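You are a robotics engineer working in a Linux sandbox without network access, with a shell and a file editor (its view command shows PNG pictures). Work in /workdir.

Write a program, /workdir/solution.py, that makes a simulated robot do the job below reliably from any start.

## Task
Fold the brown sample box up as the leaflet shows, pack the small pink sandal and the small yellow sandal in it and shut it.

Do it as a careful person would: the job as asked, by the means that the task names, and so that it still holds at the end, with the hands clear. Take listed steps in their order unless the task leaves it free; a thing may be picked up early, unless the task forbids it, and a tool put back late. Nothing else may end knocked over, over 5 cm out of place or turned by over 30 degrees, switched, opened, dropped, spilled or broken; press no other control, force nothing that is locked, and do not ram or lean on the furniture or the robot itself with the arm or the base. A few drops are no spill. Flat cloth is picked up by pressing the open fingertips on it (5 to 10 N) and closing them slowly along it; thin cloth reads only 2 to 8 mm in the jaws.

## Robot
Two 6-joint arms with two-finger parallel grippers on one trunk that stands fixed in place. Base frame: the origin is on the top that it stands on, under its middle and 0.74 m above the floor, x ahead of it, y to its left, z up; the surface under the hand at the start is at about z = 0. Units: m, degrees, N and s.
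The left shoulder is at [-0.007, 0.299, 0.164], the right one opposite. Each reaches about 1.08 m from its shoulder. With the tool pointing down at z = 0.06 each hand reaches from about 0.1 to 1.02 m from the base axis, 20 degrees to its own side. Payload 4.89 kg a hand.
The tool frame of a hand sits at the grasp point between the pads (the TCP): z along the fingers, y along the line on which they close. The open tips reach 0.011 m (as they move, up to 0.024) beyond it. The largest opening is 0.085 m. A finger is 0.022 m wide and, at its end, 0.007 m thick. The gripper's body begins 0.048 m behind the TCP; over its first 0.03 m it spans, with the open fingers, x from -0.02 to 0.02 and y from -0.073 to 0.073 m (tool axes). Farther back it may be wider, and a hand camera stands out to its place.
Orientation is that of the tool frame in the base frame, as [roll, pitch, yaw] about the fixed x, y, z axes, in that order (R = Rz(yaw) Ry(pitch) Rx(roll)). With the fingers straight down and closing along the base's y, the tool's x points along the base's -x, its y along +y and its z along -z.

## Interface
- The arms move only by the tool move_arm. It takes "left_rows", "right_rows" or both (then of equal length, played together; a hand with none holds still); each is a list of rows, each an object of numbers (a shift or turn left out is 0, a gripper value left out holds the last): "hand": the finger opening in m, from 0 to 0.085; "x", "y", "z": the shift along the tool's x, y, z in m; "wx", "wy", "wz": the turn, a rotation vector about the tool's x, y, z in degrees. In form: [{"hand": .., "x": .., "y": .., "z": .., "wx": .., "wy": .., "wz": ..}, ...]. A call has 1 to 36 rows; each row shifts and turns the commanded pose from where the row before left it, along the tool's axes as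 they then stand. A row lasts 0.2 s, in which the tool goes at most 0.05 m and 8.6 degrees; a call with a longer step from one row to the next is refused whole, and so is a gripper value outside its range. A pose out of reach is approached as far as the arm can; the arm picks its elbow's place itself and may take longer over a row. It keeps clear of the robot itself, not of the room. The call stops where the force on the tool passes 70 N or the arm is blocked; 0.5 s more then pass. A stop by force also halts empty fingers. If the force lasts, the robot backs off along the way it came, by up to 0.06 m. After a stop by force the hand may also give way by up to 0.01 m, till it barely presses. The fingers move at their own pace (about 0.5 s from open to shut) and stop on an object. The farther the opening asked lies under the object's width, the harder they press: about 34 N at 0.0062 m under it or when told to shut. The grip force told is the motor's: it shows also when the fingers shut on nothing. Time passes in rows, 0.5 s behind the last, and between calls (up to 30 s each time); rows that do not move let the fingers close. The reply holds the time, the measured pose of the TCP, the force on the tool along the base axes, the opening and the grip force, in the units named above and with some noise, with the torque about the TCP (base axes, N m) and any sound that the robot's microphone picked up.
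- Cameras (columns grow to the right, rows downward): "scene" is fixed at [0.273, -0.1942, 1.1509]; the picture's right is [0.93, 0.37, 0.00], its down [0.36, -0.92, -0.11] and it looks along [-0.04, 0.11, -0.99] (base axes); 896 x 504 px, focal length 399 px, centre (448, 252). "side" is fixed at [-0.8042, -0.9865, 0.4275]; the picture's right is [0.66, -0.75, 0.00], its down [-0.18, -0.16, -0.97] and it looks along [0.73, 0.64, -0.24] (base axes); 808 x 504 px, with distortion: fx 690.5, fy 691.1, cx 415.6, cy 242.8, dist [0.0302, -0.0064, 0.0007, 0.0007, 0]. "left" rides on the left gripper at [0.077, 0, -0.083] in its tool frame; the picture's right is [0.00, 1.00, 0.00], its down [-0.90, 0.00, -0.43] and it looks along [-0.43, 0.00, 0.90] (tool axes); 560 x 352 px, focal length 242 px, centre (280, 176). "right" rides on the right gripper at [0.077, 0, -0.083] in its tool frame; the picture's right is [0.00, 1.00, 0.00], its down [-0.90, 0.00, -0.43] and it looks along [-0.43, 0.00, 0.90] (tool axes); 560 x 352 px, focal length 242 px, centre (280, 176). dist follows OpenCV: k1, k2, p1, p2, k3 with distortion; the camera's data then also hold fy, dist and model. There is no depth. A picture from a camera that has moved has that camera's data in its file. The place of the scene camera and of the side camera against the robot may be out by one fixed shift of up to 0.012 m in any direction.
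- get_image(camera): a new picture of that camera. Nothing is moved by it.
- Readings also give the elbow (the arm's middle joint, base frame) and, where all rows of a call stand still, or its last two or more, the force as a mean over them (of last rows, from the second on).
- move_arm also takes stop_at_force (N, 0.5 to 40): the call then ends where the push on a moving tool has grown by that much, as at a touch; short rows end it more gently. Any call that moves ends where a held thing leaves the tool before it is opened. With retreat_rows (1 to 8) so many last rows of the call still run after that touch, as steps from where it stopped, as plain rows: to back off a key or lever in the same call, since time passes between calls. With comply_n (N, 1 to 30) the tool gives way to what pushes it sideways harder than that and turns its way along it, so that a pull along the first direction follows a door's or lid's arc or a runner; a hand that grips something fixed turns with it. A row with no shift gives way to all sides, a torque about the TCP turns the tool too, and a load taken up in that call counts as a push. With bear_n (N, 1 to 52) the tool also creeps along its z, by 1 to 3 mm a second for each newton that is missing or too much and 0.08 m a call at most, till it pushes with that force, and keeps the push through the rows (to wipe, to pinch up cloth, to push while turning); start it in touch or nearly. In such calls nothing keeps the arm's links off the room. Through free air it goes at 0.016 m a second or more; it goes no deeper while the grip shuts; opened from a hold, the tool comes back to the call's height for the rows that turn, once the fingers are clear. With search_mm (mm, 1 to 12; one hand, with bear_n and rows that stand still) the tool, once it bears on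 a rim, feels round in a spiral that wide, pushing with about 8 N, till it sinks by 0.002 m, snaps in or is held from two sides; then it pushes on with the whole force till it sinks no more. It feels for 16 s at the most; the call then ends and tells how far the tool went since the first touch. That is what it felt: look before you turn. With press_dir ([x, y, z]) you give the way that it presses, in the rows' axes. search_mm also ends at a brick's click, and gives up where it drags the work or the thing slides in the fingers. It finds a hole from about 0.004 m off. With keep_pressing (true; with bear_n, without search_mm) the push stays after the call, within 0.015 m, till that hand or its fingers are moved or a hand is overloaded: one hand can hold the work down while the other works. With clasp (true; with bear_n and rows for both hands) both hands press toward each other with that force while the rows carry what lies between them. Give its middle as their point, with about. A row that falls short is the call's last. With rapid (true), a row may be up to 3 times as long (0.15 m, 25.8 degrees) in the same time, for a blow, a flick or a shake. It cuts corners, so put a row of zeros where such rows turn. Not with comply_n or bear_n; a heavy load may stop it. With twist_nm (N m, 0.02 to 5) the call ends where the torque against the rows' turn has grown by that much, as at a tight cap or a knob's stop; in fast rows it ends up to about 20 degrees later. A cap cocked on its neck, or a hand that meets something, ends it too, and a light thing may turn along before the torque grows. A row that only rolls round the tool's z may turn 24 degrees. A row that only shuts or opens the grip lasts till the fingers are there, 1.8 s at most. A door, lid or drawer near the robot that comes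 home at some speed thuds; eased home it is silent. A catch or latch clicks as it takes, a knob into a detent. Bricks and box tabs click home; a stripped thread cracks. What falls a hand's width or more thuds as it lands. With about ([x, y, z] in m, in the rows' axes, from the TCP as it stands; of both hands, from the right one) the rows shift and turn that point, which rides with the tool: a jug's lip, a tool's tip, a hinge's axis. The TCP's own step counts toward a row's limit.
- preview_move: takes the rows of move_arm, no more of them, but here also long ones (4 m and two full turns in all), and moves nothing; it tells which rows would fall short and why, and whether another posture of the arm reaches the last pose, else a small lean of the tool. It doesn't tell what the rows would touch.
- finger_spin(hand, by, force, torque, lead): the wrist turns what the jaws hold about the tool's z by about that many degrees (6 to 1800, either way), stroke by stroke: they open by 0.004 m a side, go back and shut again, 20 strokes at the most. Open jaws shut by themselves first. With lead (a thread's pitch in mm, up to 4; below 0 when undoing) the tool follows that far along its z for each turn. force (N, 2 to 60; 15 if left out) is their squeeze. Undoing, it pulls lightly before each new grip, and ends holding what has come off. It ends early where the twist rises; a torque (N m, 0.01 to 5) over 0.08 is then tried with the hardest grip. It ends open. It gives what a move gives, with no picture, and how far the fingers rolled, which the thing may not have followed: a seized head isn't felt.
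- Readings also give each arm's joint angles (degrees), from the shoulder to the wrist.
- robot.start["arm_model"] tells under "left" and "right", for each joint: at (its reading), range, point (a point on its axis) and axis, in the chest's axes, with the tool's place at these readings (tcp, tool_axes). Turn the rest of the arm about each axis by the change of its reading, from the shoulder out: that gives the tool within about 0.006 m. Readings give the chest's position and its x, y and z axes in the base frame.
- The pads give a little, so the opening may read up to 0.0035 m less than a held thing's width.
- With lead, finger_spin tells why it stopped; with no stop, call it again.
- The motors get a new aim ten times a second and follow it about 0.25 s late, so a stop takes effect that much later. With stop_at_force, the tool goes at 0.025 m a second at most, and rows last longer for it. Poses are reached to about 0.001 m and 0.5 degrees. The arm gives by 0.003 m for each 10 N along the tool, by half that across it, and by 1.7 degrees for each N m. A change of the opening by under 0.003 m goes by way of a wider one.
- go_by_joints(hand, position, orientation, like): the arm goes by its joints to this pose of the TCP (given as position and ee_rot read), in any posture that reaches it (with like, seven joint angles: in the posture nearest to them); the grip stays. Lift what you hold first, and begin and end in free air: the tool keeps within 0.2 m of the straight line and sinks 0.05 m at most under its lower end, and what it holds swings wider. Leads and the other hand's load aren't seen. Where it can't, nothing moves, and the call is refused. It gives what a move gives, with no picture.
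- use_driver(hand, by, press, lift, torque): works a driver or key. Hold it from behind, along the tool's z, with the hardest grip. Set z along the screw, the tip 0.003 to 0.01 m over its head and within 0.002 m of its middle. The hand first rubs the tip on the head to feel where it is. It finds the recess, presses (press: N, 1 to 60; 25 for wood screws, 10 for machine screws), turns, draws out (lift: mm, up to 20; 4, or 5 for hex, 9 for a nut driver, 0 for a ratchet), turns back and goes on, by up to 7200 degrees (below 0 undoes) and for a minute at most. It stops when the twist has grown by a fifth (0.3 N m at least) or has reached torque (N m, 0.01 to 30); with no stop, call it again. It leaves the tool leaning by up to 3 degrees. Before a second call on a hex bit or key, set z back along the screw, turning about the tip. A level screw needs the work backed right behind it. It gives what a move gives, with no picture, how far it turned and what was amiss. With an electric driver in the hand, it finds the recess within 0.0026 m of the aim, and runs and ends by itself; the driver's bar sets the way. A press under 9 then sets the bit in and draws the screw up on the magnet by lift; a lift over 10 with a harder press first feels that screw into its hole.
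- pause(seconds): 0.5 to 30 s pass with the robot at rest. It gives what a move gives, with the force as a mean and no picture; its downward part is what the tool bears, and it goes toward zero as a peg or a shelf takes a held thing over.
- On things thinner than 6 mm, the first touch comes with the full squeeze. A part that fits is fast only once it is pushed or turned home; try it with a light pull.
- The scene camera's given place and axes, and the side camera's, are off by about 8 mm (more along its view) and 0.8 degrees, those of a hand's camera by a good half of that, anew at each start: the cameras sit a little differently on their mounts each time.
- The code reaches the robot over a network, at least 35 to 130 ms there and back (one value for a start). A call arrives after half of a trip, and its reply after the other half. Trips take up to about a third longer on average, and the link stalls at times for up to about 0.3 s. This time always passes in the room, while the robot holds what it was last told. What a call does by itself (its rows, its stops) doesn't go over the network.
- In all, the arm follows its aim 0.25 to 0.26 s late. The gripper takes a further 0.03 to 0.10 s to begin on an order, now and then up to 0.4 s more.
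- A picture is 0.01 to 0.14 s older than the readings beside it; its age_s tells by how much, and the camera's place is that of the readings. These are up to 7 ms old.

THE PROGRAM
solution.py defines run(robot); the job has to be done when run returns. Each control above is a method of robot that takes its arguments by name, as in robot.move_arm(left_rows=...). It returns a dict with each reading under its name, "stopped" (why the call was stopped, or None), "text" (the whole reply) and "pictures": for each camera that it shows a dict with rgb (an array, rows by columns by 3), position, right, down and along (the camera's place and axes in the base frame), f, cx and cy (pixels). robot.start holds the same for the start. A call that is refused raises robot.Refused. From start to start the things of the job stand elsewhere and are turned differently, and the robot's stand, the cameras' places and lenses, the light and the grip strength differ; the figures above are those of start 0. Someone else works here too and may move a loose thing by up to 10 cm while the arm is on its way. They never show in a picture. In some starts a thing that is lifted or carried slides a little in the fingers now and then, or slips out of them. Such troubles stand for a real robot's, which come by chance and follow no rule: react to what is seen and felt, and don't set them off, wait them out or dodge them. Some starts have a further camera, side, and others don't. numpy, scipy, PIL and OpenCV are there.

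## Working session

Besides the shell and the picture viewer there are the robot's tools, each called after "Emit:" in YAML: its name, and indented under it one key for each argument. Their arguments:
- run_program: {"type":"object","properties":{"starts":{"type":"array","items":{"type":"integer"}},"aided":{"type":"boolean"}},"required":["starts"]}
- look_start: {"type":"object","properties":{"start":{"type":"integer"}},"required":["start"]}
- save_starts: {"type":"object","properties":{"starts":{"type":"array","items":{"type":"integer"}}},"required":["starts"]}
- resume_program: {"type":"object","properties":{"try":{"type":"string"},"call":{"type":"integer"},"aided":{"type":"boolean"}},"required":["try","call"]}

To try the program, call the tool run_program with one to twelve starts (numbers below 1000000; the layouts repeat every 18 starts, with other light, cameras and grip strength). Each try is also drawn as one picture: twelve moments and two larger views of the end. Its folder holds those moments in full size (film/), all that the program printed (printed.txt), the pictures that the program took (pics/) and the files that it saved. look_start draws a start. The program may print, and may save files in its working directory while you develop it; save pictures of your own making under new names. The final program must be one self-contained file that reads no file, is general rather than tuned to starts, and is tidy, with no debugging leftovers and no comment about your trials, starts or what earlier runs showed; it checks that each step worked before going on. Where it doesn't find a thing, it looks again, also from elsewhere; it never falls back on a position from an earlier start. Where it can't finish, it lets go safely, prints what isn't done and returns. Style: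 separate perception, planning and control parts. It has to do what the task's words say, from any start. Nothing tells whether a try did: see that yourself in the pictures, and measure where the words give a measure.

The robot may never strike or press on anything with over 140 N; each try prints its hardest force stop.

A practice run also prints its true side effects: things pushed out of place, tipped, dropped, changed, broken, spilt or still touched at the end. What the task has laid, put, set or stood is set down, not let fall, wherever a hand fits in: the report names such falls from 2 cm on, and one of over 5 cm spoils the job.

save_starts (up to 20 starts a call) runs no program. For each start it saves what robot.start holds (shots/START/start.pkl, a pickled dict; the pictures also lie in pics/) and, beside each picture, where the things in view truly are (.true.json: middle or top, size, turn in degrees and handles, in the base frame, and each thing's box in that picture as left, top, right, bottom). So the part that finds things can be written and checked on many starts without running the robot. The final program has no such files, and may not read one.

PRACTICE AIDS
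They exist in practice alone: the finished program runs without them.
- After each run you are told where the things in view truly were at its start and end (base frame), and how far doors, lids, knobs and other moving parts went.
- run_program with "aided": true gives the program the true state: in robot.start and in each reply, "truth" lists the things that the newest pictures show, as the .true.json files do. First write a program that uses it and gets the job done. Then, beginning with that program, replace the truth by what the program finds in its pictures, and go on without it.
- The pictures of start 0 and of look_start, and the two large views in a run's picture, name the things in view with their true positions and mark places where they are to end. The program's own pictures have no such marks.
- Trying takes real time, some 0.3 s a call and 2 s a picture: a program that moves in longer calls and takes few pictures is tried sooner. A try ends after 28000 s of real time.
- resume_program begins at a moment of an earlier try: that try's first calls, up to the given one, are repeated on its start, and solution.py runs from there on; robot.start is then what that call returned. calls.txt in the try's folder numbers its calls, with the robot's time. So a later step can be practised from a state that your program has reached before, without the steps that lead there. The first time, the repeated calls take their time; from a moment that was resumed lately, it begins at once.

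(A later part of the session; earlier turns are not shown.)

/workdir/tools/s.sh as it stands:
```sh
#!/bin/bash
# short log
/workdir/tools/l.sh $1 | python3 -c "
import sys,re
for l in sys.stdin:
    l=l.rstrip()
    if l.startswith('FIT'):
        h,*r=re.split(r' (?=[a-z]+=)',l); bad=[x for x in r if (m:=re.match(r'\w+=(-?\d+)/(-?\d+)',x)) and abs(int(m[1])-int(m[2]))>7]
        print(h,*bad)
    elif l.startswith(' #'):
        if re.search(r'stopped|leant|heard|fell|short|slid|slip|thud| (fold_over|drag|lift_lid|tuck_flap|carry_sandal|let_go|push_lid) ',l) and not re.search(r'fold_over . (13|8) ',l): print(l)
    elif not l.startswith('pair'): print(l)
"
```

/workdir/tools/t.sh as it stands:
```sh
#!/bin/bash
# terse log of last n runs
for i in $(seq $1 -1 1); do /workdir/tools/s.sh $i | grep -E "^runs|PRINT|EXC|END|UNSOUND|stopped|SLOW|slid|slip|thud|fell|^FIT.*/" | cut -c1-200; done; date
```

Emit:
run_program:
  starts: [19,20,25,26,27,28,29,30]
  aided: true

```text
start 19: the program ran to its end; ended at 872 s after 506 calls; force stops 0; side effects: none; picture: runs/075_start19/film.png
truly, at the start (base frame, m): brown sample box middle [0.108, -0.206, 0.002], turned 173.0 degrees; small pink sandal middle [0.107, 0.219, 0.015], turned 37.0 degrees; brown sample box inside top [0.108, -0.207, 0.003], turned 173.0 degrees; small yellow sandal middle [0.143, 0.078, 0.015], turned -32.0 degrees; grey t-shirt middle [0.43, 0.031, 0.047]; folded teal t-shirt middle [0.467, -0.674, 0.029], turned -89.0 degrees; folded teal t-shirt middle [0.484, -0.669, 0.009], turned -91.0 degrees; box leaflet middle [0.63, -0.261, 0.133], turned -90.0 degrees; brown sample box left front ear middle [0.251, -0.109, 0.002], turned to -0.0 degrees (shut 90.0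, open 0.0); blue t-shirt middle [0.125, -0.689, 0.047]; brown sample box left side middle [0.238, -0.221, 0.002], turned to 0.0 degrees (shut 90.0, open 0.0); jewel stud middle [0.438, 0.284, 0.022], turned 0.0 degrees; brown sample box left lid wing middle [0.2, -0.448, 0.002], turned to 0.0 degrees (shut 90.0, open 0.0); brown sample box inner wall middle [0.129, -0.027, 0.002], turned to -0.0 degrees (shut 90.0, open 0.0); brown sample box wall top middle [0.126, -0.058, 0.002], turned to -0.0 degrees (shut 90.0, open 0.0)
truly, at the end (base frame, m): brown sample box middle [0.188, -0.129, 0.002], turned -146.0 degrees; small pink sandal middle [0.159, -0.151, 0.018], turned 124.0 degrees; brown sample box inside top [0.189, -0.131, 0.003], turned -146.0 degrees; small yellow sandal middle [0.214, -0.11, 0.018], turned -56.0 degrees; brown sample box wall top middle [0.141, -0.06, 0.06], turned to 87.2 degrees (shut 90.0, open 0.0); brown sample box left back ear middle [0.293, -0.157, 0.031], turned to 93.2 degrees (shut 90.0, open 0.0); brown sample box left front ear middle [0.201, -0.02, 0.031], turned to 89.6 degrees (shut 90.0, open 0.0); brown sample box front wall middle [0.139, -0.058, 0.031], turned to 89.5 degrees (shut 90.0, open 0.0); brown sample box inner wall middle [0.143, -0.063, 0.031], turned to 92.1 degrees (shut 90.0, open 0.0); brown sample box left side middle [0.272, -0.073, 0.031], turned to 89.9 degrees (shut 90.0, open 0.0); brown sample box back wall middle [0.252, -0.225, 0.004], turned to 5.5 degrees (shut 90.0, open 0.0); brown sample box right back ear middle [0.177, -0.243, 0.031], turned to 80.1 degrees (shut 90.0, open 0.0); brown sample box left lid wing middle [0.396, -0.263, 0.036], turned to 89.3 degrees (shut 90.0, open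 0.0); brown sample box right side middle [0.103, -0.187, 0.031], turned to 89.2 degrees (shut 90.0, open 0.0); brown sample box lid middle [0.314, -0.316, 0.013], turned to -1.1 degrees (shut 90.0, open 0.0); brown sample box right lid wing middle [0.236, -0.372, 0.036], turned to 92.8 degrees (shut 90.0, open 0.0)
truly, parts that move: brown sample box left front ear turns from 90 (shut) to 0 (open) degrees: -0 at the start, -78.8 to 160.6 on the way, 89.6 at the end; brown sample box left side turns from 90 (shut) to 0 (open) degrees: 0 at the start, 0 to 161.8 on the way, 89.9 at the end; brown sample box left lid wing turns from 90 (shut) to 0 (open) degrees: 0 at the start, 0 to 172 on the way, 89.3 at the end; brown sample box inner wall turns from 90 (shut) to 0 (open) degrees: -0 at the start, -0 to 128.8 on the way, 92.1 at the end; brown sample box wall top turns from 90 (shut) to 0 (open) degrees: -0 at the start, -0.4 to 88.4 on the way, 87.2 at the end; brown sample box front wall turns from 90 (shut) to 0 (open) degrees: -0 at the start, -4.1 to 90.5 on the way, 89.5 at the end; brown sample box back wall turns from 90 (shut) to 0 (open) degrees: -0 at the start, -4.7 to 90.4 on the way, 5.5 at the end; brown sample box right side turns from 90 (shut) to 0 (open) degrees: 0 at the start, 0 to 162.3 on the way, 89.2 at the end
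Trouble with the step 'pack the pink sandal': the right hand was stopped (fell short)

start 20: the program ran to its end; ended at 684 s after 397 calls; force stops 0; side effects: none; picture: runs/075_start20/film.png
truly, at the start (base frame, m): brown sample box middle [0.231, -0.219, 0.002], turned -142.0 degrees; small pink sandal middle [0.132, 0.197, 0.015], turned 99.0 degrees; brown sample box inside top [0.232, -0.221, 0.003], turned -142.0 degrees; small yellow sandal middle [0.154, 0.043, 0.015], turned -4.0 degrees; grey t-shirt middle [0.43, -0.019, 0.047]; brown sample box lid flap middle [0.434, -0.482, 0.002], turned to 0.0 degrees (shut 90.0, open 0.0); box leaflet middle [0.614, -0.329, 0.133], turned -86.0 degrees; folded teal t-shirt middle [0.467, -0.724, 0.029], turned -89.0 degrees; brown sample box lid middle [0.37, -0.398, 0.002], turned to 0.0 degrees (shut 90.0, open 0.0); folded teal t-shirt middle [0.484, -0.719, 0.009], turned -91.0 degrees; brown sample box left lid wing middle [0.466, -0.328, 0.002], turned to 0.0 degrees (shut 90.0, open 0.0); jewel stud middle [0.438, 0.234, 0.022], turned 0.0 degrees; brown sample box right lid wing middle [0.277, -0.474, 0.002], turned to 0.0 degrees (shut 90.0, open 0.0); low glitter strap middle [0.524, 0.302, 0.025], turned 0.0 degrees; tall silver strap middle [0.47, 0.302, 0.034], turned 0.0 degrees; brown sample box back wall middle [0.302, -0.311, 0.002], turned to -0.0 degrees (shut 90.0, open 0.0)
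truly, at the end (base frame, m): brown sample box middle [0.19, -0.132, 0.002], turned -143.0 degrees; small pink sandal middle [0.166, -0.156, 0.018], turned -54.0 degrees; brown sample box inside top [0.191, -0.134, 0.003], turned -143.0 degrees; small yellow sandal middle [0.216, -0.11, 0.018], turned 127.0 degrees; brown sample box wall top middle [0.139, -0.066, 0.06], turned to 80.5 degrees (shut 90.0, open 0.0); brown sample box lid middle [0.194, -0.138, 0.059], turned to 92.5 degrees (shut 90.0, open 0.0); brown sample box back wall middle [0.243, -0.202, 0.031], turned to 87.9 degrees (shut 90.0, open 0.0); brown sample box front wall middle [0.137, -0.063, 0.031], turned to 89.6 degrees (shut 90.0, open 0.0); brown sample box inner wall middle [0.141, -0.069, 0.032], turned to 98.7 degrees (shut 90.0, open 0.0); brown sample box lid flap middle [0.144, -0.072, 0.034], turned to 87.4 degrees (shut 90.0, open 0.0); brown sample box left back ear middle [0.298, -0.155, 0.031], turned to 89.5 degrees (shut 90.0, open 0.0); brown sample box left front ear middle [0.197, -0.022, 0.031], turned to 89.6 degrees (shut 90.0, open 0.0); brown sample box left lid wing middle [0.269, -0.076, 0.036], turned to 89.9 degrees (shut 90.0, open 0.0); brown sample box right back ear middle [0.183, -0.242, 0.031], turned to 89.7 degrees (shut 90.0, open 0.0); brown sample box right front ear middle [0.082, -0.11, 0.031], turned to 89.6 degrees (shut 90.0, open 0.0); brown sample box left side middle [0.271, -0.071, 0.031], turned to 89.7 degrees (shut 90.0, open 0.0)
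truly, parts that move: brown sample box lid flap turns from 90 (shut) to 0 (open) degrees: 0 at the start, -0.1 to 125.5 on the way, 87.4 at the end; brown sample box lid turns from 90 (shut) to 0 (open) degrees: 0 at the start, -0.6 to 92.5 on the way, 92.5 at the end; brown sample box left lid wing turns from 90 (shut) to 0 (open) degrees: 0 at the start, -0.1 to 172 on the way, 89.9 at the end; brown sample box right lid wing turns from 90 (shut) to 0 (open) degrees: 0 at the start, 0 to 172 on the way, 92.3 at the end; brown sample box back wall turns from 90 (shut) to 0 (open) degrees: -0 at the start, -3.9 to 90.5 on the way, 87.9 at the end; brown sample box front wall turns from 90 (shut) to 0 (open) degrees: -0 at the start, -3.6 to 90.5 on the way, 89.6 at the end; brown sample box left side turns from 90 (shut) to 0 (open) degrees: 0 at the start, 0 to 161.9 on the way, 89.7 at the end; brown sample box wall top turns from 90 (shut) to 0 (open) degrees: -0 at the start, -0.6 to 81.7 on the way, 80.5 at the end
Trouble with the step 'pull the blank clear': the jaws missed the yellow sandal or lost it
Trouble with the step 'turn an ear in': the left hand was stopped (fell short)

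start 25: the program ran to its end; ended at 717 s after 405 calls; force stops 0; side effects: none; picture: runs/075_start25/film.png
truly, at the start (base frame, m): brown sample box middle [0.176, -0.203, 0.002], turned -170.0 degrees; small pink sandal middle [0.091, 0.222, 0.015], turned -2.0 degrees; brown sample box inside top [0.176, -0.204, 0.003], turned -170.0 degrees; small yellow sandal middle [0.113, 0.09, 0.015], turned -78.0 degrees; box leaflet middle [0.627, -0.3, 0.133], turned -92.0 degrees; brown sample box left lid wing middle [0.334, -0.408, 0.002], turned to 0.0 degrees (shut 90.0, open 0.0); brown sample box left back ear middle [0.324, -0.291, 0.002], turned to 0.0 degrees (shut 90.0, open 0.0); jewel stud middle [0.438, 0.234, 0.022], turned 0.0 degrees; tall silver strap middle [0.47, 0.302, 0.034], turned 0.0 degrees; low glitter strap middle [0.524, 0.302, 0.025], turned 0.0 degrees; grey t-shirt middle [0.43, -0.019, 0.047]; padded heel pin middle [0.498, 0.386, 0.033], turned 0.0 degrees; brown sample box left side middle [0.304, -0.18, 0.002], turned to 0.0 degrees (shut 90.0, open 0.0); brown sample box lid middle [0.215, -0.426, 0.002], turned to 0.0 degrees (shut 90.0, open 0.0); right footbed middle [0.311, 0.294, 0.033], turned 0.0 degrees; bent shank middle [0.258, 0.212, 0.035], turned 0.0 degrees
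truly, at the end (base frame, m): brown sample box middle [0.194, -0.13, 0.002], turned -143.0 degrees; small pink sandal middle [0.223, -0.115, 0.018], turned -53.0 degrees; brown sample box inside top [0.195, -0.131, 0.003], turned -143.0 degrees; small yellow sandal middle [0.167, -0.154, 0.018], turned 127.0 degrees; brown sample box wall top middle [0.144, -0.063, 0.06], turned to 84.0 degrees (shut 90.0, open 0.0); brown sample box lid middle [0.198, -0.135, 0.057], turned to 93.9 degrees (shut 90.0, open 0.0); brown sample box back wall middle [0.246, -0.2, 0.031], turned to 87.9 degrees (shut 90.0, open 0.0); brown sample box front wall middle [0.142, -0.06, 0.031], turned to 89.5 degrees (shut 90.0, open 0.0); brown sample box left back ear middle [0.301, -0.154, 0.03], turned to 89.5 degrees (shut 90.0, open 0.0); brown sample box inner wall middle [0.146, -0.066, 0.032], turned to 95.3 degrees (shut 90.0, open 0.0); brown sample box lid flap middle [0.149, -0.069, 0.03], turned to 86.0 degrees (shut 90.0, open 0.0); brown sample box left front ear middle [0.202, -0.02, 0.03], turned to 89.6 degrees (shut 90.0, open 0.0); brown sample box left lid wing middle [0.274, -0.075, 0.034], turned to 90.0 degrees (shut 90.0, open 0.0); brown sample box right back ear middle [0.185, -0.24, 0.031], turned to 89.7 degrees (shut 90.0, open 0.0); brown sample box left side middle [0.275, -0.069, 0.031], turned to 90.2 degrees (shut 90.0, open 0.0); brown sample box right front ear middle [0.086, -0.106, 0.031], turned to 89.6 degrees (shut 90.0, open 0.0)
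truly, parts that move: brown sample box left lid wing turns from 90 (shut) to 0 (open) degrees: 0 at the start, 0 to 172 on the way, 90 at the end; brown sample box left back ear turns from 90 (shut) to 0 (open) degrees: 0 at the start, -78.8 to 159.3 on the way, 89.5 at the end; brown sample box left side turns from 90 (shut) to 0 (open) degrees: 0 at the start, 0 to 161.6 on the way, 90.2 at the end; brown sample box lid turns from 90 (shut) to 0 (open) degrees: 0 at the start, -0.6 to 93.9 on the way, 93.9 at the end; brown sample box front wall turns from 90 (shut) to 0 (open) degrees: -0 at the start, -3.1 to 90.5 on the way, 89.5 at the end; brown sample box back wall turns from 90 (shut) to 0 (open) degrees: -0 at the start, -4 to 90.5 on the way, 87.9 at the end; brown sample box left front ear turns from 90 (shut) to 0 (open) degrees: -0 at the start, -78.8 to 160.7 on the way, 89.6 at the end; brown sample box wall top turns from 90 (shut) to 0 (open) degrees: -0 at the start, -0.5 to 84.1 on the way, 84 at the end

start 26: the program ran to its end; ended at 756 s after 418 calls; force stops 1, the hardest at 70 N; side effects: none; picture: runs/075_start26/film.png
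truly, at the start (base frame, m): brown sample box middle [0.115, -0.206, 0.002], turned -178.0 degrees; small pink sandal middle [0.103, 0.128, 0.015], turned -9.0 degrees; brown sample box inside top [0.115, -0.208, 0.003], turned -178.0 degrees; small yellow sandal middle [0.133, 0.05, 0.015], turned 0.0 degrees; grey t-shirt middle [0.43, -0.019, 0.047]; box leaflet middle [0.627, -0.323, 0.133], turned -89.0 degrees; brown sample box left lid wing middle [0.243, -0.431, 0.002], turned to 0.0 degrees (shut 90.0, open 0.0); brown sample box left front ear middle [0.241, -0.089, 0.002], turned to -0.0 degrees (shut 90.0, open 0.0); folded teal t-shirt middle [0.467, -0.724, 0.029], turned -89.0 degrees; folded teal t-shirt middle [0.484, -0.719, 0.009], turned -91.0 degrees; brown sample box left side middle [0.246, -0.201, 0.002], turned to 0.0 degrees (shut 90.0, open 0.0); brown sample box left back ear middle [0.25, -0.314, 0.002], turned to 0.0 degrees (shut 90.0, open 0.0); jewel stud middle [0.438, 0.234, 0.022], turned 0.0 degrees; brown sample box lid flap middle [0.127, -0.538, 0.002], turned to 0.0 degrees (shut 90.0, open 0.0); brown sample box lid middle [0.123, -0.432, 0.002], turned to 0.0 degrees (shut 90.0, open 0.0); bent shank middle [0.257, 0.212, 0.035], turned 0.0 degrees
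truly, at the end (base frame, m): brown sample box middle [0.19, -0.132, 0.002], turned -143.0 degrees; small pink sandal middle [0.217, -0.112, 0.018], turned 127.0 degrees; brown sample box inside top [0.191, -0.133, 0.003], turned -143.0 degrees; small yellow sandal middle [0.165, -0.156, 0.018], turned -54.0 degrees; brown sample box wall top middle [0.14, -0.065, 0.06], turned to 80.9 degrees (shut 90.0, open 0.0); brown sample box lid middle [0.195, -0.138, 0.057], turned to 93.8 degrees (shut 90.0, open 0.0); brown sample box back wall middle [0.243, -0.202, 0.031], turned to 87.9 degrees (shut 90.0, open 0.0); brown sample box front wall middle [0.138, -0.062, 0.031], turned to 89.6 degrees (shut 90.0, open 0.0); brown sample box inner wall middle [0.143, -0.068, 0.032], turned to 98.3 degrees (shut 90.0, open 0.0); brown sample box left back ear middle [0.298, -0.156, 0.03], turned to 89.5 degrees (shut 90.0, open 0.0); brown sample box lid flap middle [0.145, -0.072, 0.03], turned to 86.0 degrees (shut 90.0, open 0.0); brown sample box left front ear middle [0.198, -0.022, 0.03], turned to 89.6 degrees (shut 90.0, open 0.0); brown sample box left lid wing middle [0.27, -0.077, 0.034], turned to 90.4 degrees (shut 90.0, open 0.0); brown sample box right back ear middle [0.182, -0.242, 0.031], turned to 89.8 degrees (shut 90.0, open 0.0); brown sample box left side middle [0.272, -0.071, 0.031], turned to 90.1 degrees (shut 90.0, open 0.0); brown sample box right front ear middle [0.082, -0.109, 0.031], turned to 89.6 degrees (shut 90.0, open 0.0)
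truly, parts that move: brown sample box left lid wing turns from 90 (shut) to 0 (open) degrees: 0 at the start, -0.1 to 172 on the way, 90.4 at the end; brown sample box left front ear turns from 90 (shut) to 0 (open) degrees: -0 at the start, -78.8 to 161 on the way, 89.6 at the end; brown sample box left side turns from 90 (shut) to 0 (open) degrees: 0 at the start, 0 to 161.8 on the way, 90.1 at the end; brown sample box left back ear turns from 90 (shut) to 0 (open) degrees: 0 at the start, -78.9 to 160.1 on the way, 89.5 at the end; brown sample box lid flap turns from 90 (shut) to 0 (open) degrees: 0 at the start, -0.2 to 121 on the way, 86 at the end; brown sample box lid turns from 90 (shut) to 0 (open) degrees: 0 at the start, -0.9 to 93.8 on the way, 93.8 at the end; brown sample box front wall turns from 90 (shut) to 0 (open) degrees: -0 at the start, -4.4 to 90.5 on the way, 89.6 at the end; brown sample box wall top turns from 90 (shut) to 0 (open) degrees: -0 at the start, -0.6 to 81 on the way, 80.9 at the end
Trouble with the step 'fold the left side up': the jaws missed the yellow sandal or lost it
Trouble with the step 'turn an ear in': the left hand was stopped (fell short)

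start 27: the program ran to its end; ended at 792 s after 405 calls; force stops 0; side effects: none; picture: runs/075_start27/film.png
truly, at the start (base frame, m): brown sample box middle [0.098, -0.214, 0.002], turned -147.0 degrees; small pink sandal middle [0.143, 0.131, 0.015], turned 178.0 degrees; brown sample box inside top [0.099, -0.215, 0.003], turned -147.0 degrees; small yellow sandal middle [0.21, 0.025, 0.015], turned -12.0 degrees; grey t-shirt middle [0.43, -0.019, 0.047]; jewel stud middle [0.438, 0.234, 0.022], turned 0.0 degrees; folded teal t-shirt middle [0.467, -0.724, 0.029], turned -89.0 degrees; folded teal t-shirt middle [0.484, -0.719, 0.009], turned -91.0 degrees; tall silver strap middle [0.47, 0.302, 0.034], turned 0.0 degrees; bent shank middle [0.257, 0.212, 0.035], turned 0.0 degrees; low glitter strap middle [0.524, 0.302, 0.025], turned 0.0 degrees; brown sample box lid flap middle [0.28, -0.492, 0.002], turned to 0.0 degrees (shut 90.0, open 0.0); box leaflet middle [0.61, -0.319, 0.133], turned -93.0 degrees; brown sample box left side middle [0.208, -0.142, 0.002], turned to 0.0 degrees (shut 90.0, open 0.0); right footbed middle [0.311, 0.294, 0.033], turned 0.0 degrees; brown sample box left back ear middle [0.269, -0.237, 0.002], turned to 0.0 degrees (shut 90.0, open 0.0)
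truly, at the end (base frame, m): brown sample box middle [0.189, -0.134, 0.002], turned -143.0 degrees; small pink sandal middle [0.16, -0.156, 0.018], turned 128.0 degrees; brown sample box inside top [0.19, -0.136, 0.003], turned -143.0 degrees; small yellow sandal middle [0.217, -0.116, 0.018], turned 125.0 degrees; brown sample box wall top middle [0.139, -0.067, 0.06], turned to 80.8 degrees (shut 90.0, open 0.0); brown sample box lid middle [0.193, -0.14, 0.057], turned to 93.8 degrees (shut 90.0, open 0.0); brown sample box back wall middle [0.241, -0.205, 0.031], turned to 87.9 degrees (shut 90.0, open 0.0); brown sample box front wall middle [0.137, -0.064, 0.031], turned to 89.6 degrees (shut 90.0, open 0.0); brown sample box inner wall middle [0.142, -0.07, 0.032], turned to 98.4 degrees (shut 90.0, open 0.0); brown sample box left back ear middle [0.297, -0.158, 0.031], turned to 89.5 degrees (shut 90.0, open 0.0); brown sample box lid flap middle [0.144, -0.074, 0.03], turned to 86.0 degrees (shut 90.0, open 0.0); brown sample box left front ear middle [0.197, -0.024, 0.031], turned to 89.6 degrees (shut 90.0, open 0.0); brown sample box left lid wing middle [0.27, -0.08, 0.034], turned to 90.1 degrees (shut 90.0, open 0.0); brown sample box left side middle [0.271, -0.074, 0.031], turned to 90.0 degrees (shut 90.0, open 0.0); brown sample box right lid wing middle [0.114, -0.195, 0.034], turned to 92.3 degrees (shut 90.0, open 0.0); brown sample box right side middle [0.107, -0.195, 0.031], turned to 89.6 degrees (shut 90.0, open 0.0)
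truly, parts that move: brown sample box lid flap turns from 90 (shut) to 0 (open) degrees: 0 at the start, -0.1 to 126.1 on the way, 86 at the end; brown sample box left side turns from 90 (shut) to 0 (open) degrees: 0 at the start, 0 to 162.1 on the way, 90 at the end; brown sample box left back ear turns from 90 (shut) to 0 (open) degrees: 0 at the start, -78.8 to 159.2 on the way, 89.5 at the end; brown sample box left lid wing turns from 90 (shut) to 0 (open) degrees: 0 at the start, 0 to 172 on the way, 90.1 at the end; brown sample box front wall turns from 90 (shut) to 0 (open) degrees: -0 at the start, -3.6 to 90.5 on the way, 89.6 at the end; brown sample box back wall turns from 90 (shut) to 0 (open) degrees: -0 at the start, -2.8 to 90.5 on the way, 87.9 at the end; brown sample box wall top turns from 90 (shut) to 0 (open) degrees: -0 at the start, -0.6 to 81.2 on the way, 80.8 at the end; brown sample box right side turns from 90 (shut) to 0 (open) degrees: 0 at the start, 0 to 162.3 on the way, 89.6 at the end
Trouble with the step 'turn an ear in': the left hand was stopped (fell short)

start 28: the program ran to its end; ended at 655 s after 385 calls; force stops 0; side effects: none; picture: runs/075_start28/film.png
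truly, at the start (base frame, m): brown sample box middle [0.09, -0.188, 0.002], turned -179.0 degrees; small pink sandal middle [0.02, 0.171, 0.015], turned -126.0 degrees; brown sample box inside top [0.09, -0.19, 0.003], turned -179.0 degrees; small yellow sandal middle [0.133, 0.05, 0.015], turned 0.0 degrees; grey t-shirt middle [0.43, -0.019, 0.047]; folded teal t-shirt middle [0.467, -0.724, 0.029], turned -89.0 degrees; folded teal t-shirt middle [0.484, -0.719, 0.009], turned -91.0 degrees; brown sample box left front ear middle [0.218, -0.073, 0.002], turned to -0.0 degrees (shut 90.0, open 0.0); box leaflet middle [0.645, -0.289, 0.133], turned -91.0 degrees; brown sample box left side middle [0.22, -0.186, 0.002], turned to 0.0 degrees (shut 90.0, open 0.0); bent shank middle [0.257, 0.212, 0.035], turned 0.0 degrees; jewel stud middle [0.438, 0.234, 0.022], turned 0.0 degrees; brown sample box wall top middle [0.087, -0.04, 0.002], turned to -0.0 degrees (shut 90.0, open 0.0); brown sample box front wall middle [0.088, -0.072, 0.002], turned to -0.0 degrees (shut 90.0, open 0.0); brown sample box inner wall middle [0.087, -0.008, 0.002], turned to -0.0 degrees (shut 90.0, open 0.0); brown sample box left back ear middle [0.222, -0.298, 0.002], turned to 0.0 degrees (shut 90.0, open 0.0)
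truly, at the end (base frame, m): brown sample box middle [0.188, -0.128, 0.002], turned -143.0 degrees; small pink sandal middle [0.218, -0.108, 0.018], turned 124.0 degrees; brown sample box inside top [0.189, -0.129, 0.003], turned -143.0 degrees; small yellow sandal middle [0.161, -0.147, 0.018], turned 125.0 degrees; brown sample box wall top middle [0.139, -0.061, 0.06], turned to 79.9 degrees (shut 90.0, open 0.0); brown sample box lid middle [0.193, -0.133, 0.057], turned to 93.8 degrees (shut 90.0, open 0.0); brown sample box back wall middle [0.241, -0.198, 0.031], turned to 87.9 degrees (shut 90.0, open 0.0); brown sample box front wall middle [0.137, -0.058, 0.031], turned to 89.6 degrees (shut 90.0, open 0.0); brown sample box inner wall middle [0.141, -0.064, 0.032], turned to 99.3 degrees (shut 90.0, open 0.0); brown sample box left back ear middle [0.296, -0.152, 0.031], turned to 89.5 degrees (shut 90.0, open 0.0); brown sample box lid flap middle [0.144, -0.067, 0.03], turned to 86.1 degrees (shut 90.0, open 0.0); brown sample box left front ear middle [0.197, -0.018, 0.031], turned to 89.6 degrees (shut 90.0, open 0.0); brown sample box left lid wing middle [0.269, -0.073, 0.034], turned to 90.0 degrees (shut 90.0, open 0.0); brown sample box right back ear middle [0.18, -0.238, 0.031], turned to 89.8 degrees (shut 90.0, open 0.0); brown sample box left side middle [0.27, -0.067, 0.031], turned to 89.8 degrees (shut 90.0, open 0.0); brown sample box right front ear middle [0.081, -0.104, 0.031], turned to 89.6 degrees (shut 90.0, open 0.0)
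truly, parts that move: brown sample box left front ear turns from 90 (shut) to 0 (open) degrees: -0 at the start, -78.3 to 160.6 on the way, 89.6 at the end; brown sample box left side turns from 90 (shut) to 0 (open) degrees: 0 at the start, 0 to 161.3 on the way, 89.8 at the end; brown sample box wall top turns from 90 (shut) to 0 (open) degrees: -0 at the start, -0.6 to 80.3 on the way, 79.9 at the end; brown sample box front wall turns from 90 (shut) to 0 (open) degrees: -0 at the start, -6.4 to 90.5 on the way, 89.6 at the end; brown sample box inner wall turns from 90 (shut) to 0 (open) degrees: -0 at the start, -0 to 129.1 on the way, 99.3 at the end; brown sample box left back ear turns from 90 (shut) to 0 (open) degrees: 0 at the start, -78.2 to 160.2 on the way, 89.5 at the end; brown sample box back wall turns from 90 (shut) to 0 (open) degrees: -0 at the start, -5.2 to 90.5 on the way, 87.9 at the end; brown sample box right side turns from 90 (shut) to 0 (open) degrees: 0 at the start, 0 to 162.2 on the way, 88.8 at the end
Trouble with the step 'fold the right side up': no room to put the yellow sandal aside
Trouble with the step 'turn an ear in': the left hand was stopped (fell short)

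start 29: the program ran to its end; ended at 861 s after 547 calls; force stops 0; side effects: none; picture: runs/075_start29/film.png
truly, at the start (base frame, m): brown sample box middle [0.179, -0.223, 0.002], turned -166.0 degrees; small pink sandal middle [0.042, 0.202, 0.015], turned -178.0 degrees; brown sample box inside top [0.18, -0.225, 0.003], turned -166.0 degrees; small yellow sandal middle [0.196, 0.082, 0.015], turned 2.0 degrees; grey t-shirt middle [0.43, -0.019, 0.047]; folded teal t-shirt middle [0.467, -0.724, 0.029], turned -89.0 degrees; brown sample box left front ear middle [0.28, -0.083, 0.002], turned to -0.0 degrees (shut 90.0, open 0.0); folded teal t-shirt middle [0.484, -0.719, 0.009], turned -91.0 degrees; brown sample box left side middle [0.306, -0.192, 0.002], turned to 0.0 degrees (shut 90.0, open 0.0); box leaflet middle [0.596, -0.331, 0.133], turned -88.0 degrees; brown sample box left lid wing middle [0.35, -0.418, 0.002], turned to 0.0 degrees (shut 90.0, open 0.0); brown sample box front wall middle [0.152, -0.111, 0.002], turned to -0.0 degrees (shut 90.0, open 0.0); brown sample box wall top middle [0.144, -0.079, 0.002], turned to -0.0 degrees (shut 90.0, open 0.0); brown sample box inner wall middle [0.137, -0.048, 0.002], turned to -0.0 degrees (shut 90.0, open 0.0); bent shank middle [0.257, 0.212, 0.035], turned 0.0 degrees; brown sample box left back ear middle [0.333, -0.302, 0.002], turned to 0.0 degrees (shut 90.0, open 0.0)
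truly, at the end (base frame, m): brown sample box middle [0.167, -0.124, 0.002], turned 177.0 degrees; small pink sandal middle [0.042, 0.202, 0.015], turned -178.0 degrees; brown sample box inside top [0.166, -0.126, 0.003], turned 177.0 degrees; small yellow sandal middle [0.163, 0.151, 0.015], turned 180.0 degrees; brown sample box left back ear middle [0.24, -0.21, 0.036], turned to 93.4 degrees (shut 90.0, open 0.0); brown sample box inner wall middle [0.173, 0.012, 0.054], turned to 84.1 degrees (shut 90.0, open 0.0); brown sample box left side middle [0.273, -0.13, 0.03], turned to 79.1 degrees (shut 90.0, open 0.0); brown sample box wall top middle [0.174, 0.019, 0.025], turned to 3.5 degrees (shut 90.0, open 0.0); brown sample box left front ear middle [0.249, -0.045, 0.036], turned to 88.6 degrees (shut 90.0, open 0.0); brown sample box right back ear middle [0.084, -0.202, 0.036], turned to 92.9 degrees (shut 90.0, open 0.0); brown sample box back wall middle [0.161, -0.24, 0.002], turned to 0.1 degrees (shut 90.0, open 0.0); brown sample box front wall middle [0.172, -0.011, 0.013], turned to 22.6 degrees (shut 90.0, open 0.0); brown sample box right side middle [0.06, -0.119, 0.03], turned to 79.2 degrees (shut 90.0, open 0.0); brown sample box right front ear middle [0.093, -0.037, 0.036], turned to 88.9 degrees (shut 90.0, open 0.0); bent shank middle [0.257, 0.212, 0.035], turned 0.0 degrees; brown sample box lid middle [0.155, -0.35, 0.002], turned to -0.2 degrees (shut 90.0, open 0.0)
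truly, parts that move: brown sample box left front ear turns from 90 (shut) to 0 (open) degrees: -0 at the start, -78.8 to 161.3 on the way, 88.6 at the end; brown sample box left side turns from 90 (shut) to 0 (open) degrees: 0 at the start, 0 to 161.8 on the way, 79.1 at the end; brown sample box left lid wing turns from 90 (shut) to 0 (open) degrees: 0 at the start, -0.1 to 0.5 on the way, 0.2 at the end; brown sample box front wall turns from 90 (shut) to 0 (open) degrees: -0 at the start, -1.4 to 78 on the way, 22.6 at the end; brown sample box wall top turns from 90 (shut) to 0 (open) degrees: -0 at the start, -0.6 to 14.3 on the way, 3.5 at the end; brown sample box inner wall turns from 90 (shut) to 0 (open) degrees: -0 at the start, -0 to 153.3 on the way, 84.1 at the end; brown sample box left back ear turns from 90 (shut) to 0 (open) degrees: 0 at the start, -78.8 to 160.5 on the way, 93.4 at the end; brown sample box back wall turns from 90 (shut) to 0 (open) degrees: -0 at the start, -4.7 to 1.3 on the way, 0.1 at the end
Trouble with the step 'roll the front wall in': the front wall isn't between the jaws
Trouble with the step 'roll the front wall in': the fingertips don't catch the panel's edge
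Trouble with the step 'roll the front wall in': the fingertips don't catch the panel's edge
Trouble with the step 'roll the front wall in': the fingertips don't catch the panel's edge
Trouble with the step 'roll the front wall in': the fingertips don't catch the panel's edge

start 30: the program ran to its end; ended at 702 s after 405 calls; force stops 0; side effects: none; picture: runs/075_start30/film.png
truly, at the start (base frame, m): brown sample box middle [0.148, -0.155, 0.002], turned -176.0 degrees; small pink sandal middle [0.216, 0.194, 0.015], turned 172.0 degrees; brown sample box inside top [0.148, -0.157, 0.003], turned -176.0 degrees; small yellow sandal middle [0.211, 0.113, 0.015], turned 2.0 degrees; box leaflet middle [0.638, -0.274, 0.133], turned -90.0 degrees; grey t-shirt middle [0.43, 0.031, 0.047]; low glitter strap middle [0.524, 0.352, 0.025], turned 0.0 degrees; jewel stud middle [0.438, 0.284, 0.022], turned 0.0 degrees; tall silver strap middle [0.47, 0.352, 0.034], turned 0.0 degrees; padded heel pin middle [0.498, 0.436, 0.033], turned 0.0 degrees; folded teal t-shirt middle [0.467, -0.674, 0.029], turned -89.0 degrees; folded teal t-shirt middle [0.484, -0.669, 0.009], turned -91.0 degrees; right footbed middle [0.311, 0.344, 0.033], turned 0.0 degrees; bent shank middle [0.258, 0.262, 0.035], turned 0.0 degrees
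truly, at the end (base frame, m): brown sample box middle [0.191, -0.133, 0.002], turned -143.0 degrees; small pink sandal middle [0.222, -0.114, 0.018], turned 128.0 degrees; brown sample box inside top [0.192, -0.134, 0.003], turned -143.0 degrees; small yellow sandal middle [0.166, -0.153, 0.018], turned 128.0 degrees; brown sample box wall top middle [0.141, -0.066, 0.06], turned to 82.6 degrees (shut 90.0, open 0.0); brown sample box lid middle [0.196, -0.138, 0.059], turned to 92.6 degrees (shut 90.0, open 0.0); brown sample box back wall middle [0.245, -0.203, 0.031], turned to 87.9 degrees (shut 90.0, open 0.0); brown sample box front wall middle [0.139, -0.064, 0.031], turned to 89.6 degrees (shut 90.0, open 0.0); brown sample box inner wall middle [0.143, -0.069, 0.032], turned to 96.6 degrees (shut 90.0, open 0.0); brown sample box lid flap middle [0.146, -0.073, 0.034], turned to 87.2 degrees (shut 90.0, open 0.0); brown sample box left back ear middle [0.299, -0.155, 0.031], turned to 89.5 degrees (shut 90.0, open 0.0); brown sample box left front ear middle [0.198, -0.023, 0.031], turned to 89.6 degrees (shut 90.0, open 0.0); brown sample box left lid wing middle [0.271, -0.077, 0.036], turned to 89.8 degrees (shut 90.0, open 0.0); brown sample box right back ear middle [0.185, -0.243, 0.031], turned to 89.7 degrees (shut 90.0, open 0.0); brown sample box right front ear middle [0.083, -0.11, 0.031], turned to 89.6 degrees (shut 90.0, open 0.0); brown sample box left side middle [0.272, -0.071, 0.031], turned to 89.9 degrees (shut 90.0, open 0.0)
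truly, parts that move: brown sample box inner wall turns from 90 (shut) to 0 (open) degrees: -0 at the start, -0 to 128.3 on the way, 96.6 at the end; brown sample box front wall turns from 90 (shut) to 0 (open) degrees: -0 at the start, -5 to 90.5 on the way, 89.6 at the end; brown sample box left side turns from 90 (shut) to 0 (open) degrees: 0 at the start, 0 to 161.7 on the way, 89.9 at the end; brown sample box wall top turns from 90 (shut) to 0 (open) degrees: -0 at the start, -0.5 to 82.7 on the way, 82.6 at the end; brown sample box left front ear turns from 90 (shut) to 0 (open) degrees: -0 at the start, -78.9 to 162.4 on the way, 89.6 at the end; brown sample box back wall turns from 90 (shut) to 0 (open) degrees: -0 at the start, -6.4 to 90.5 on the way, 87.9 at the end; brown sample box right side turns from 90 (shut) to 0 (open) degrees: 0 at the start, 0 to 162.1 on the way, 88.9 at the end; brown sample box right front ear turns from 90 (shut) to 0 (open) degrees: -0 at the start, -78.8 to 160.1 on the way, 89.6 at the end
```

```bash
cd /workdir; tools/t.sh 8
```

```text
runs/075_start19
 #340 carry_sandal r 3 [-27 -27  46] F [1 0 6] w10.0 [-12   4] -1  rbe=81  stopped in row 3 (right hand): the held thing left the tool; the commanded pose is now the measured one
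PRINT Trouble with the step 'pack the pink sandal': the right hand was stopped (fell short)
FIT #347 t607 (169,-137,36.8) [-1.4 1.8 0.2] 257 6 [0.6 0.7 0.2]  rbe=94/81 19.3s
FIT #350 t607 (169,-138,36.8) [-1.4 1.6 0.3] 256 7 [0.6 0.7 0.2]  rbe=94/81 1.1s
FIT #365 t640 (168,-138,36.9) [-0.7 1.6 -0.2] 251 1 [0.6 0.7 0.1]  rbe=94/80 0.9s
FIT #368 t640 (169,-138,36.9) [-0.7 1.4 -0.3] 251 0 [0.6 0.7 0.2]  rbe=94/80 0.7s
FIT #383 t666 (169,-138,36.9) [-1.3 0.7 0.1] 245 13 [0.6 0.8 0.1]  rbe=94/80 0.3s
FIT #387 t669 (170,-137,36.7) [0.5 1.0 -0.2] 204 12 [0.6 0.7 0.1]  rbe=94/80 0.3s
FIT #396 t684 (188,-132,36.8) [-1.2 -0.3 0.1] 379 14 [0.4 0.4 0.1]  rbe=94/80 0.4s
FIT #414 t715 (187,-131,35.7) [-1.1 0.8 -1.2] 322 9 [0.3 0.3 0.1]  rbe=94/80 1.4s
FIT #419 t723 (187,-131,35.9) [-0.9 0.7 -0.1] 353 14 [0.4 0.4 0.1]  rbe=94/80 0.6s
FIT #437 t754 (186,-130,34.8) [-1.3 -0.3 -0.2] 316 9 [0.4 0.3 0.1]  rbe=94/80 1.5s
FIT #442 t762 (187,-130,35.0) [-1.0 -0.6 0.0] 334 29 [0.3 0.4 0.1]  rbe=94/80 0.4s
FIT #460 t792 (186,-130,34.5) [-1.3 0.9 -0.3] 316 9 [0.4 0.3 0.1]  rbe=94/80 1.3s
FIT #465 t800 (187,-130,34.7) [-0.9 0.6 -0.1] 341 16 [0.3 0.4 0.1]  rbe=94/80 0.4s
FIT #483 t831 (187,-130,34.3) [-1.9 -0.1 -0.7] 318 6 [0.3 0.3 0.1]  rbe=94/80 1.2s
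FIT #488 t842 (187,-130,34.4) [-1.5 -0.2 -0.6] 328 12 [0.4 0.4 0.1]  rbe=94/80 0.2s
FIT #506 t872 (187,-129,34.2) [-1.2 0.5 0.2] 284 4 [0.4 0.4 0.2]  rbe=94/80 2.4s
EXC Failed('shut the lid') [('run', 1967), ('main', 1970), ('work', 1876), ('persist', 1962), ('persist', 1644)]
END #506 t872 13:41:40 bw=6 fw=90 iw=92 lbe=93 lf=65 lfe=90 lid=-1 llw=89 ls=90 rbe=80 rfe=90 rlw=93 rs=89 wt=87 shirt=430,32
runs/075_start20
PRINT Trouble with the step 'pull the blank clear': the jaws missed the yellow sandal or lost it
PRINT Trouble with the step 'turn an ear in': the left hand was stopped (fell short)
END #397 t684 13:39:28 bw=88 fw=90 iw=99 lbe=90 lf=87 lfe=90 lid=92 llw=90 ls=90 rbe=90 rfe=90 rlw=92 rs=89 wt=80 shirt=430,-20
runs/075_start25
FIT #167 t314 (160,-128,-4.3) [0.2 0.8 -0.0] 165 36 [0.8 0.5 0.2] UNSOUND
END #405 t717 13:39:12 bw=88 fw=90 iw=95 lbe=90 lf=86 lfe=90 lid=94 llw=90 ls=90 rbe=90 rfe=90 rlw=92 rs=89 wt=84 shirt=430,-20
runs/075_start26
 #40 move_sandal l 4 [ 57 253  36] F [0 0 1] w9.6 [0 0] 0    stopped in row 1 (left hand): the force on the tool passed its limit at 70 N (the readings are from after the stop); the commanded pose is 
PRINT Trouble with the step 'fold the left side up': the jaws missed the yellow sandal or lost it
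PRINT Trouble with the step 'turn an ear in': the left hand was stopped (fell short)
FIT #197 t371 (160,-129,-4.1) [0.6 -0.5 -0.2] 149 30 [0.8 0.4 0.2] UNSOUND
END #418 t756 13:40:20 bw=88 fw=90 iw=98 lbe=90 lf=86 lfe=90 lid=94 llw=90 ls=90 rbe=90 rfe=90 rlw=92 rs=89 wt=81 shirt=430,-20
runs/075_start27
FIT #57 t115 (96,-214,32.5) [0.0 1.0 -0.5] 229 50 [0.3 0.5 0.1] UNSOUND
PRINT Trouble with the step 'turn an ear in': the left hand was stopped (fell short)
FIT #177 t366 (159,-129,-3.8) [-1.0 -0.1 0.1] 169 68 [0.7 0.4 0.2] UNSOUND
FIT #181 t386 (158,-129,-3.7) [-1.8 0.2 0.2] 408 91 [0.5 0.4 0.1] UNSOUND
FIT #205 t455 (154,-129,-3.3) [-2.7 1.3 0.0] 205 44 [0.2 0.4 0.1] UNSOUND
 #221 roll_front l 19 [-21  70  71] F [0 0 0] w33.6 [ 4 -2] 0  fw=88 iw=113 lfe=89 ls=88 rfe=89 rs=88 wt=9  stopped in row 15 (left hand): the held thing left the tool; the commanded pose is now the m
 #222 roll_front r 1 [ 35 -27  29] F [0 0 5] w0.0 [ 4 -2] 0  fw=89 iw=112 lfe=90 rfe=90  stopped in row 1 (left hand): the held thing left the tool; the commanded pose is now the measured one
END #405 t791 13:41:01 bw=88 fw=90 iw=98 lbe=90 lf=86 lfe=90 lid=94 llw=90 ls=90 rbe=90 rfe=90 rlw=92 rs=90 wt=81 shirt=430,-20
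runs/075_start28
PRINT Trouble with the step 'fold the right side up': no room to put the yellow sandal aside
PRINT Trouble with the step 'turn an ear in': the left hand was stopped (fell short)
END #385 t655 13:39:26 bw=88 fw=90 iw=99 lbe=90 lf=86 lfe=90 lid=94 llw=90 ls=90 rbe=90 rfe=90 rlw=92 rs=89 wt=80 shirt=430,-20
runs/075_start29
FIT #53 t108 (180,-198,13.4) [0.6 -0.2 0.5] 187 0 [0.5 1.4 0.2] UNSOUND  0.3s
FIT #78 t151 (179,-200,13.6) [0.0 -0.6 0.6] 180 0 [0.4 1.3 0.2] UNSOUND
FIT #163 t320 (205,-138,28.0) [0.9 0.9 -0.2] 241 1 [0.3 0.4 0.1] UNSOUND
PRINT Trouble with the step 'roll the front wall in': the front wall isn't between the jaws
FIT #219 t431 (159,-127,-3.3) [0.1 0.2 0.7] 226 10 [0.4 0.5 0.1]  wt=15/3 iw=74/84
FIT #224 t437 (159,-127,-3.4) [-0.4 0.2 0.6] 196 13 [0.4 0.6 0.1]  wt=14/3 iw=74/84
PRINT Trouble with the step 'roll the front wall in': the fingertips don't catch the panel's edge
FIT #294 t532 (160,-127,-3.4) [-0.0 -0.7 0.7] 249 15 [0.4 0.6 0.1]  wt=28/4 iw=60/84
FIT #299 t540 (160,-126,-3.3) [-0.3 -0.4 0.7] 194 18 [0.4 0.5 0.1]  wt=27/4 iw=58/84
PRINT Trouble with the step 'roll the front wall in': the fingertips don't catch the panel's edge
FIT #375 t640 (163,-125,-3.1) [0.0 -0.4 1.3] 202 14 [0.5 0.5 0.2]  wt=35/4 iw=54/84
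FIT #380 t645 (163,-125,-3.0) [0.1 0.5 1.4] 184 14 [0.4 0.6 0.2]  wt=33/4 iw=52/84
PRINT Trouble with the step 'roll the front wall in': the fingertips don't catch the panel's edge
FIT #460 t748 (166,-125,-2.9) [-0.1 0.8 2.0] 219 15 [0.4 0.6 0.2]  wt=38/4 iw=51/84
FIT #465 t755 (166,-125,-2.8) [0.1 1.3 2.1] 178 13 [0.5 0.5 0.2]  wt=36/4 iw=50/84
PRINT Trouble with the step 'roll the front wall in': the fingertips don't catch the panel's edge
FIT #547 t860 (166,-124,-2.8) [-0.6 -0.1 2.3] 230 13 [0.4 0.6 0.2]  wt=40/4 iw=50/84
EXC Failed('roll the front wall in') [('run', 1967), ('main', 1970), ('work', 1869), ('persist', 1962), ('persist', 1644)]
END #547 t860 13:40:52 fw=23 iw=84 lbe=93 lfe=89 ls=79 rbe=93 rfe=89 rs=79 wt=4 shirt=430,-20
runs/075_start30
FIT #127 t230 (201,-134,27.8) [-0.0 0.9 -0.1] 349 21 [0.2 0.3 0.1] UNSOUND
 #209 roll_front l 19 [-20  71  73] F [ 0 -1  2] w35.2 [ 2 -1] 1  fw=89 iw=112 lfe=90 rfe=90 rs=88 wt=8  stopped in row 15 (left hand): the held thing left the tool; the commanded pose is now the meas
END #405 t702 13:39:57 bw=88 fw=90 iw=97 lbe=90 lf=87 lfe=90 lid=93 llw=90 ls=90 rbe=90 rfe=90 rlw=92 rs=89 wt=83 shirt=430,32
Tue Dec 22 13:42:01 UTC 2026
```

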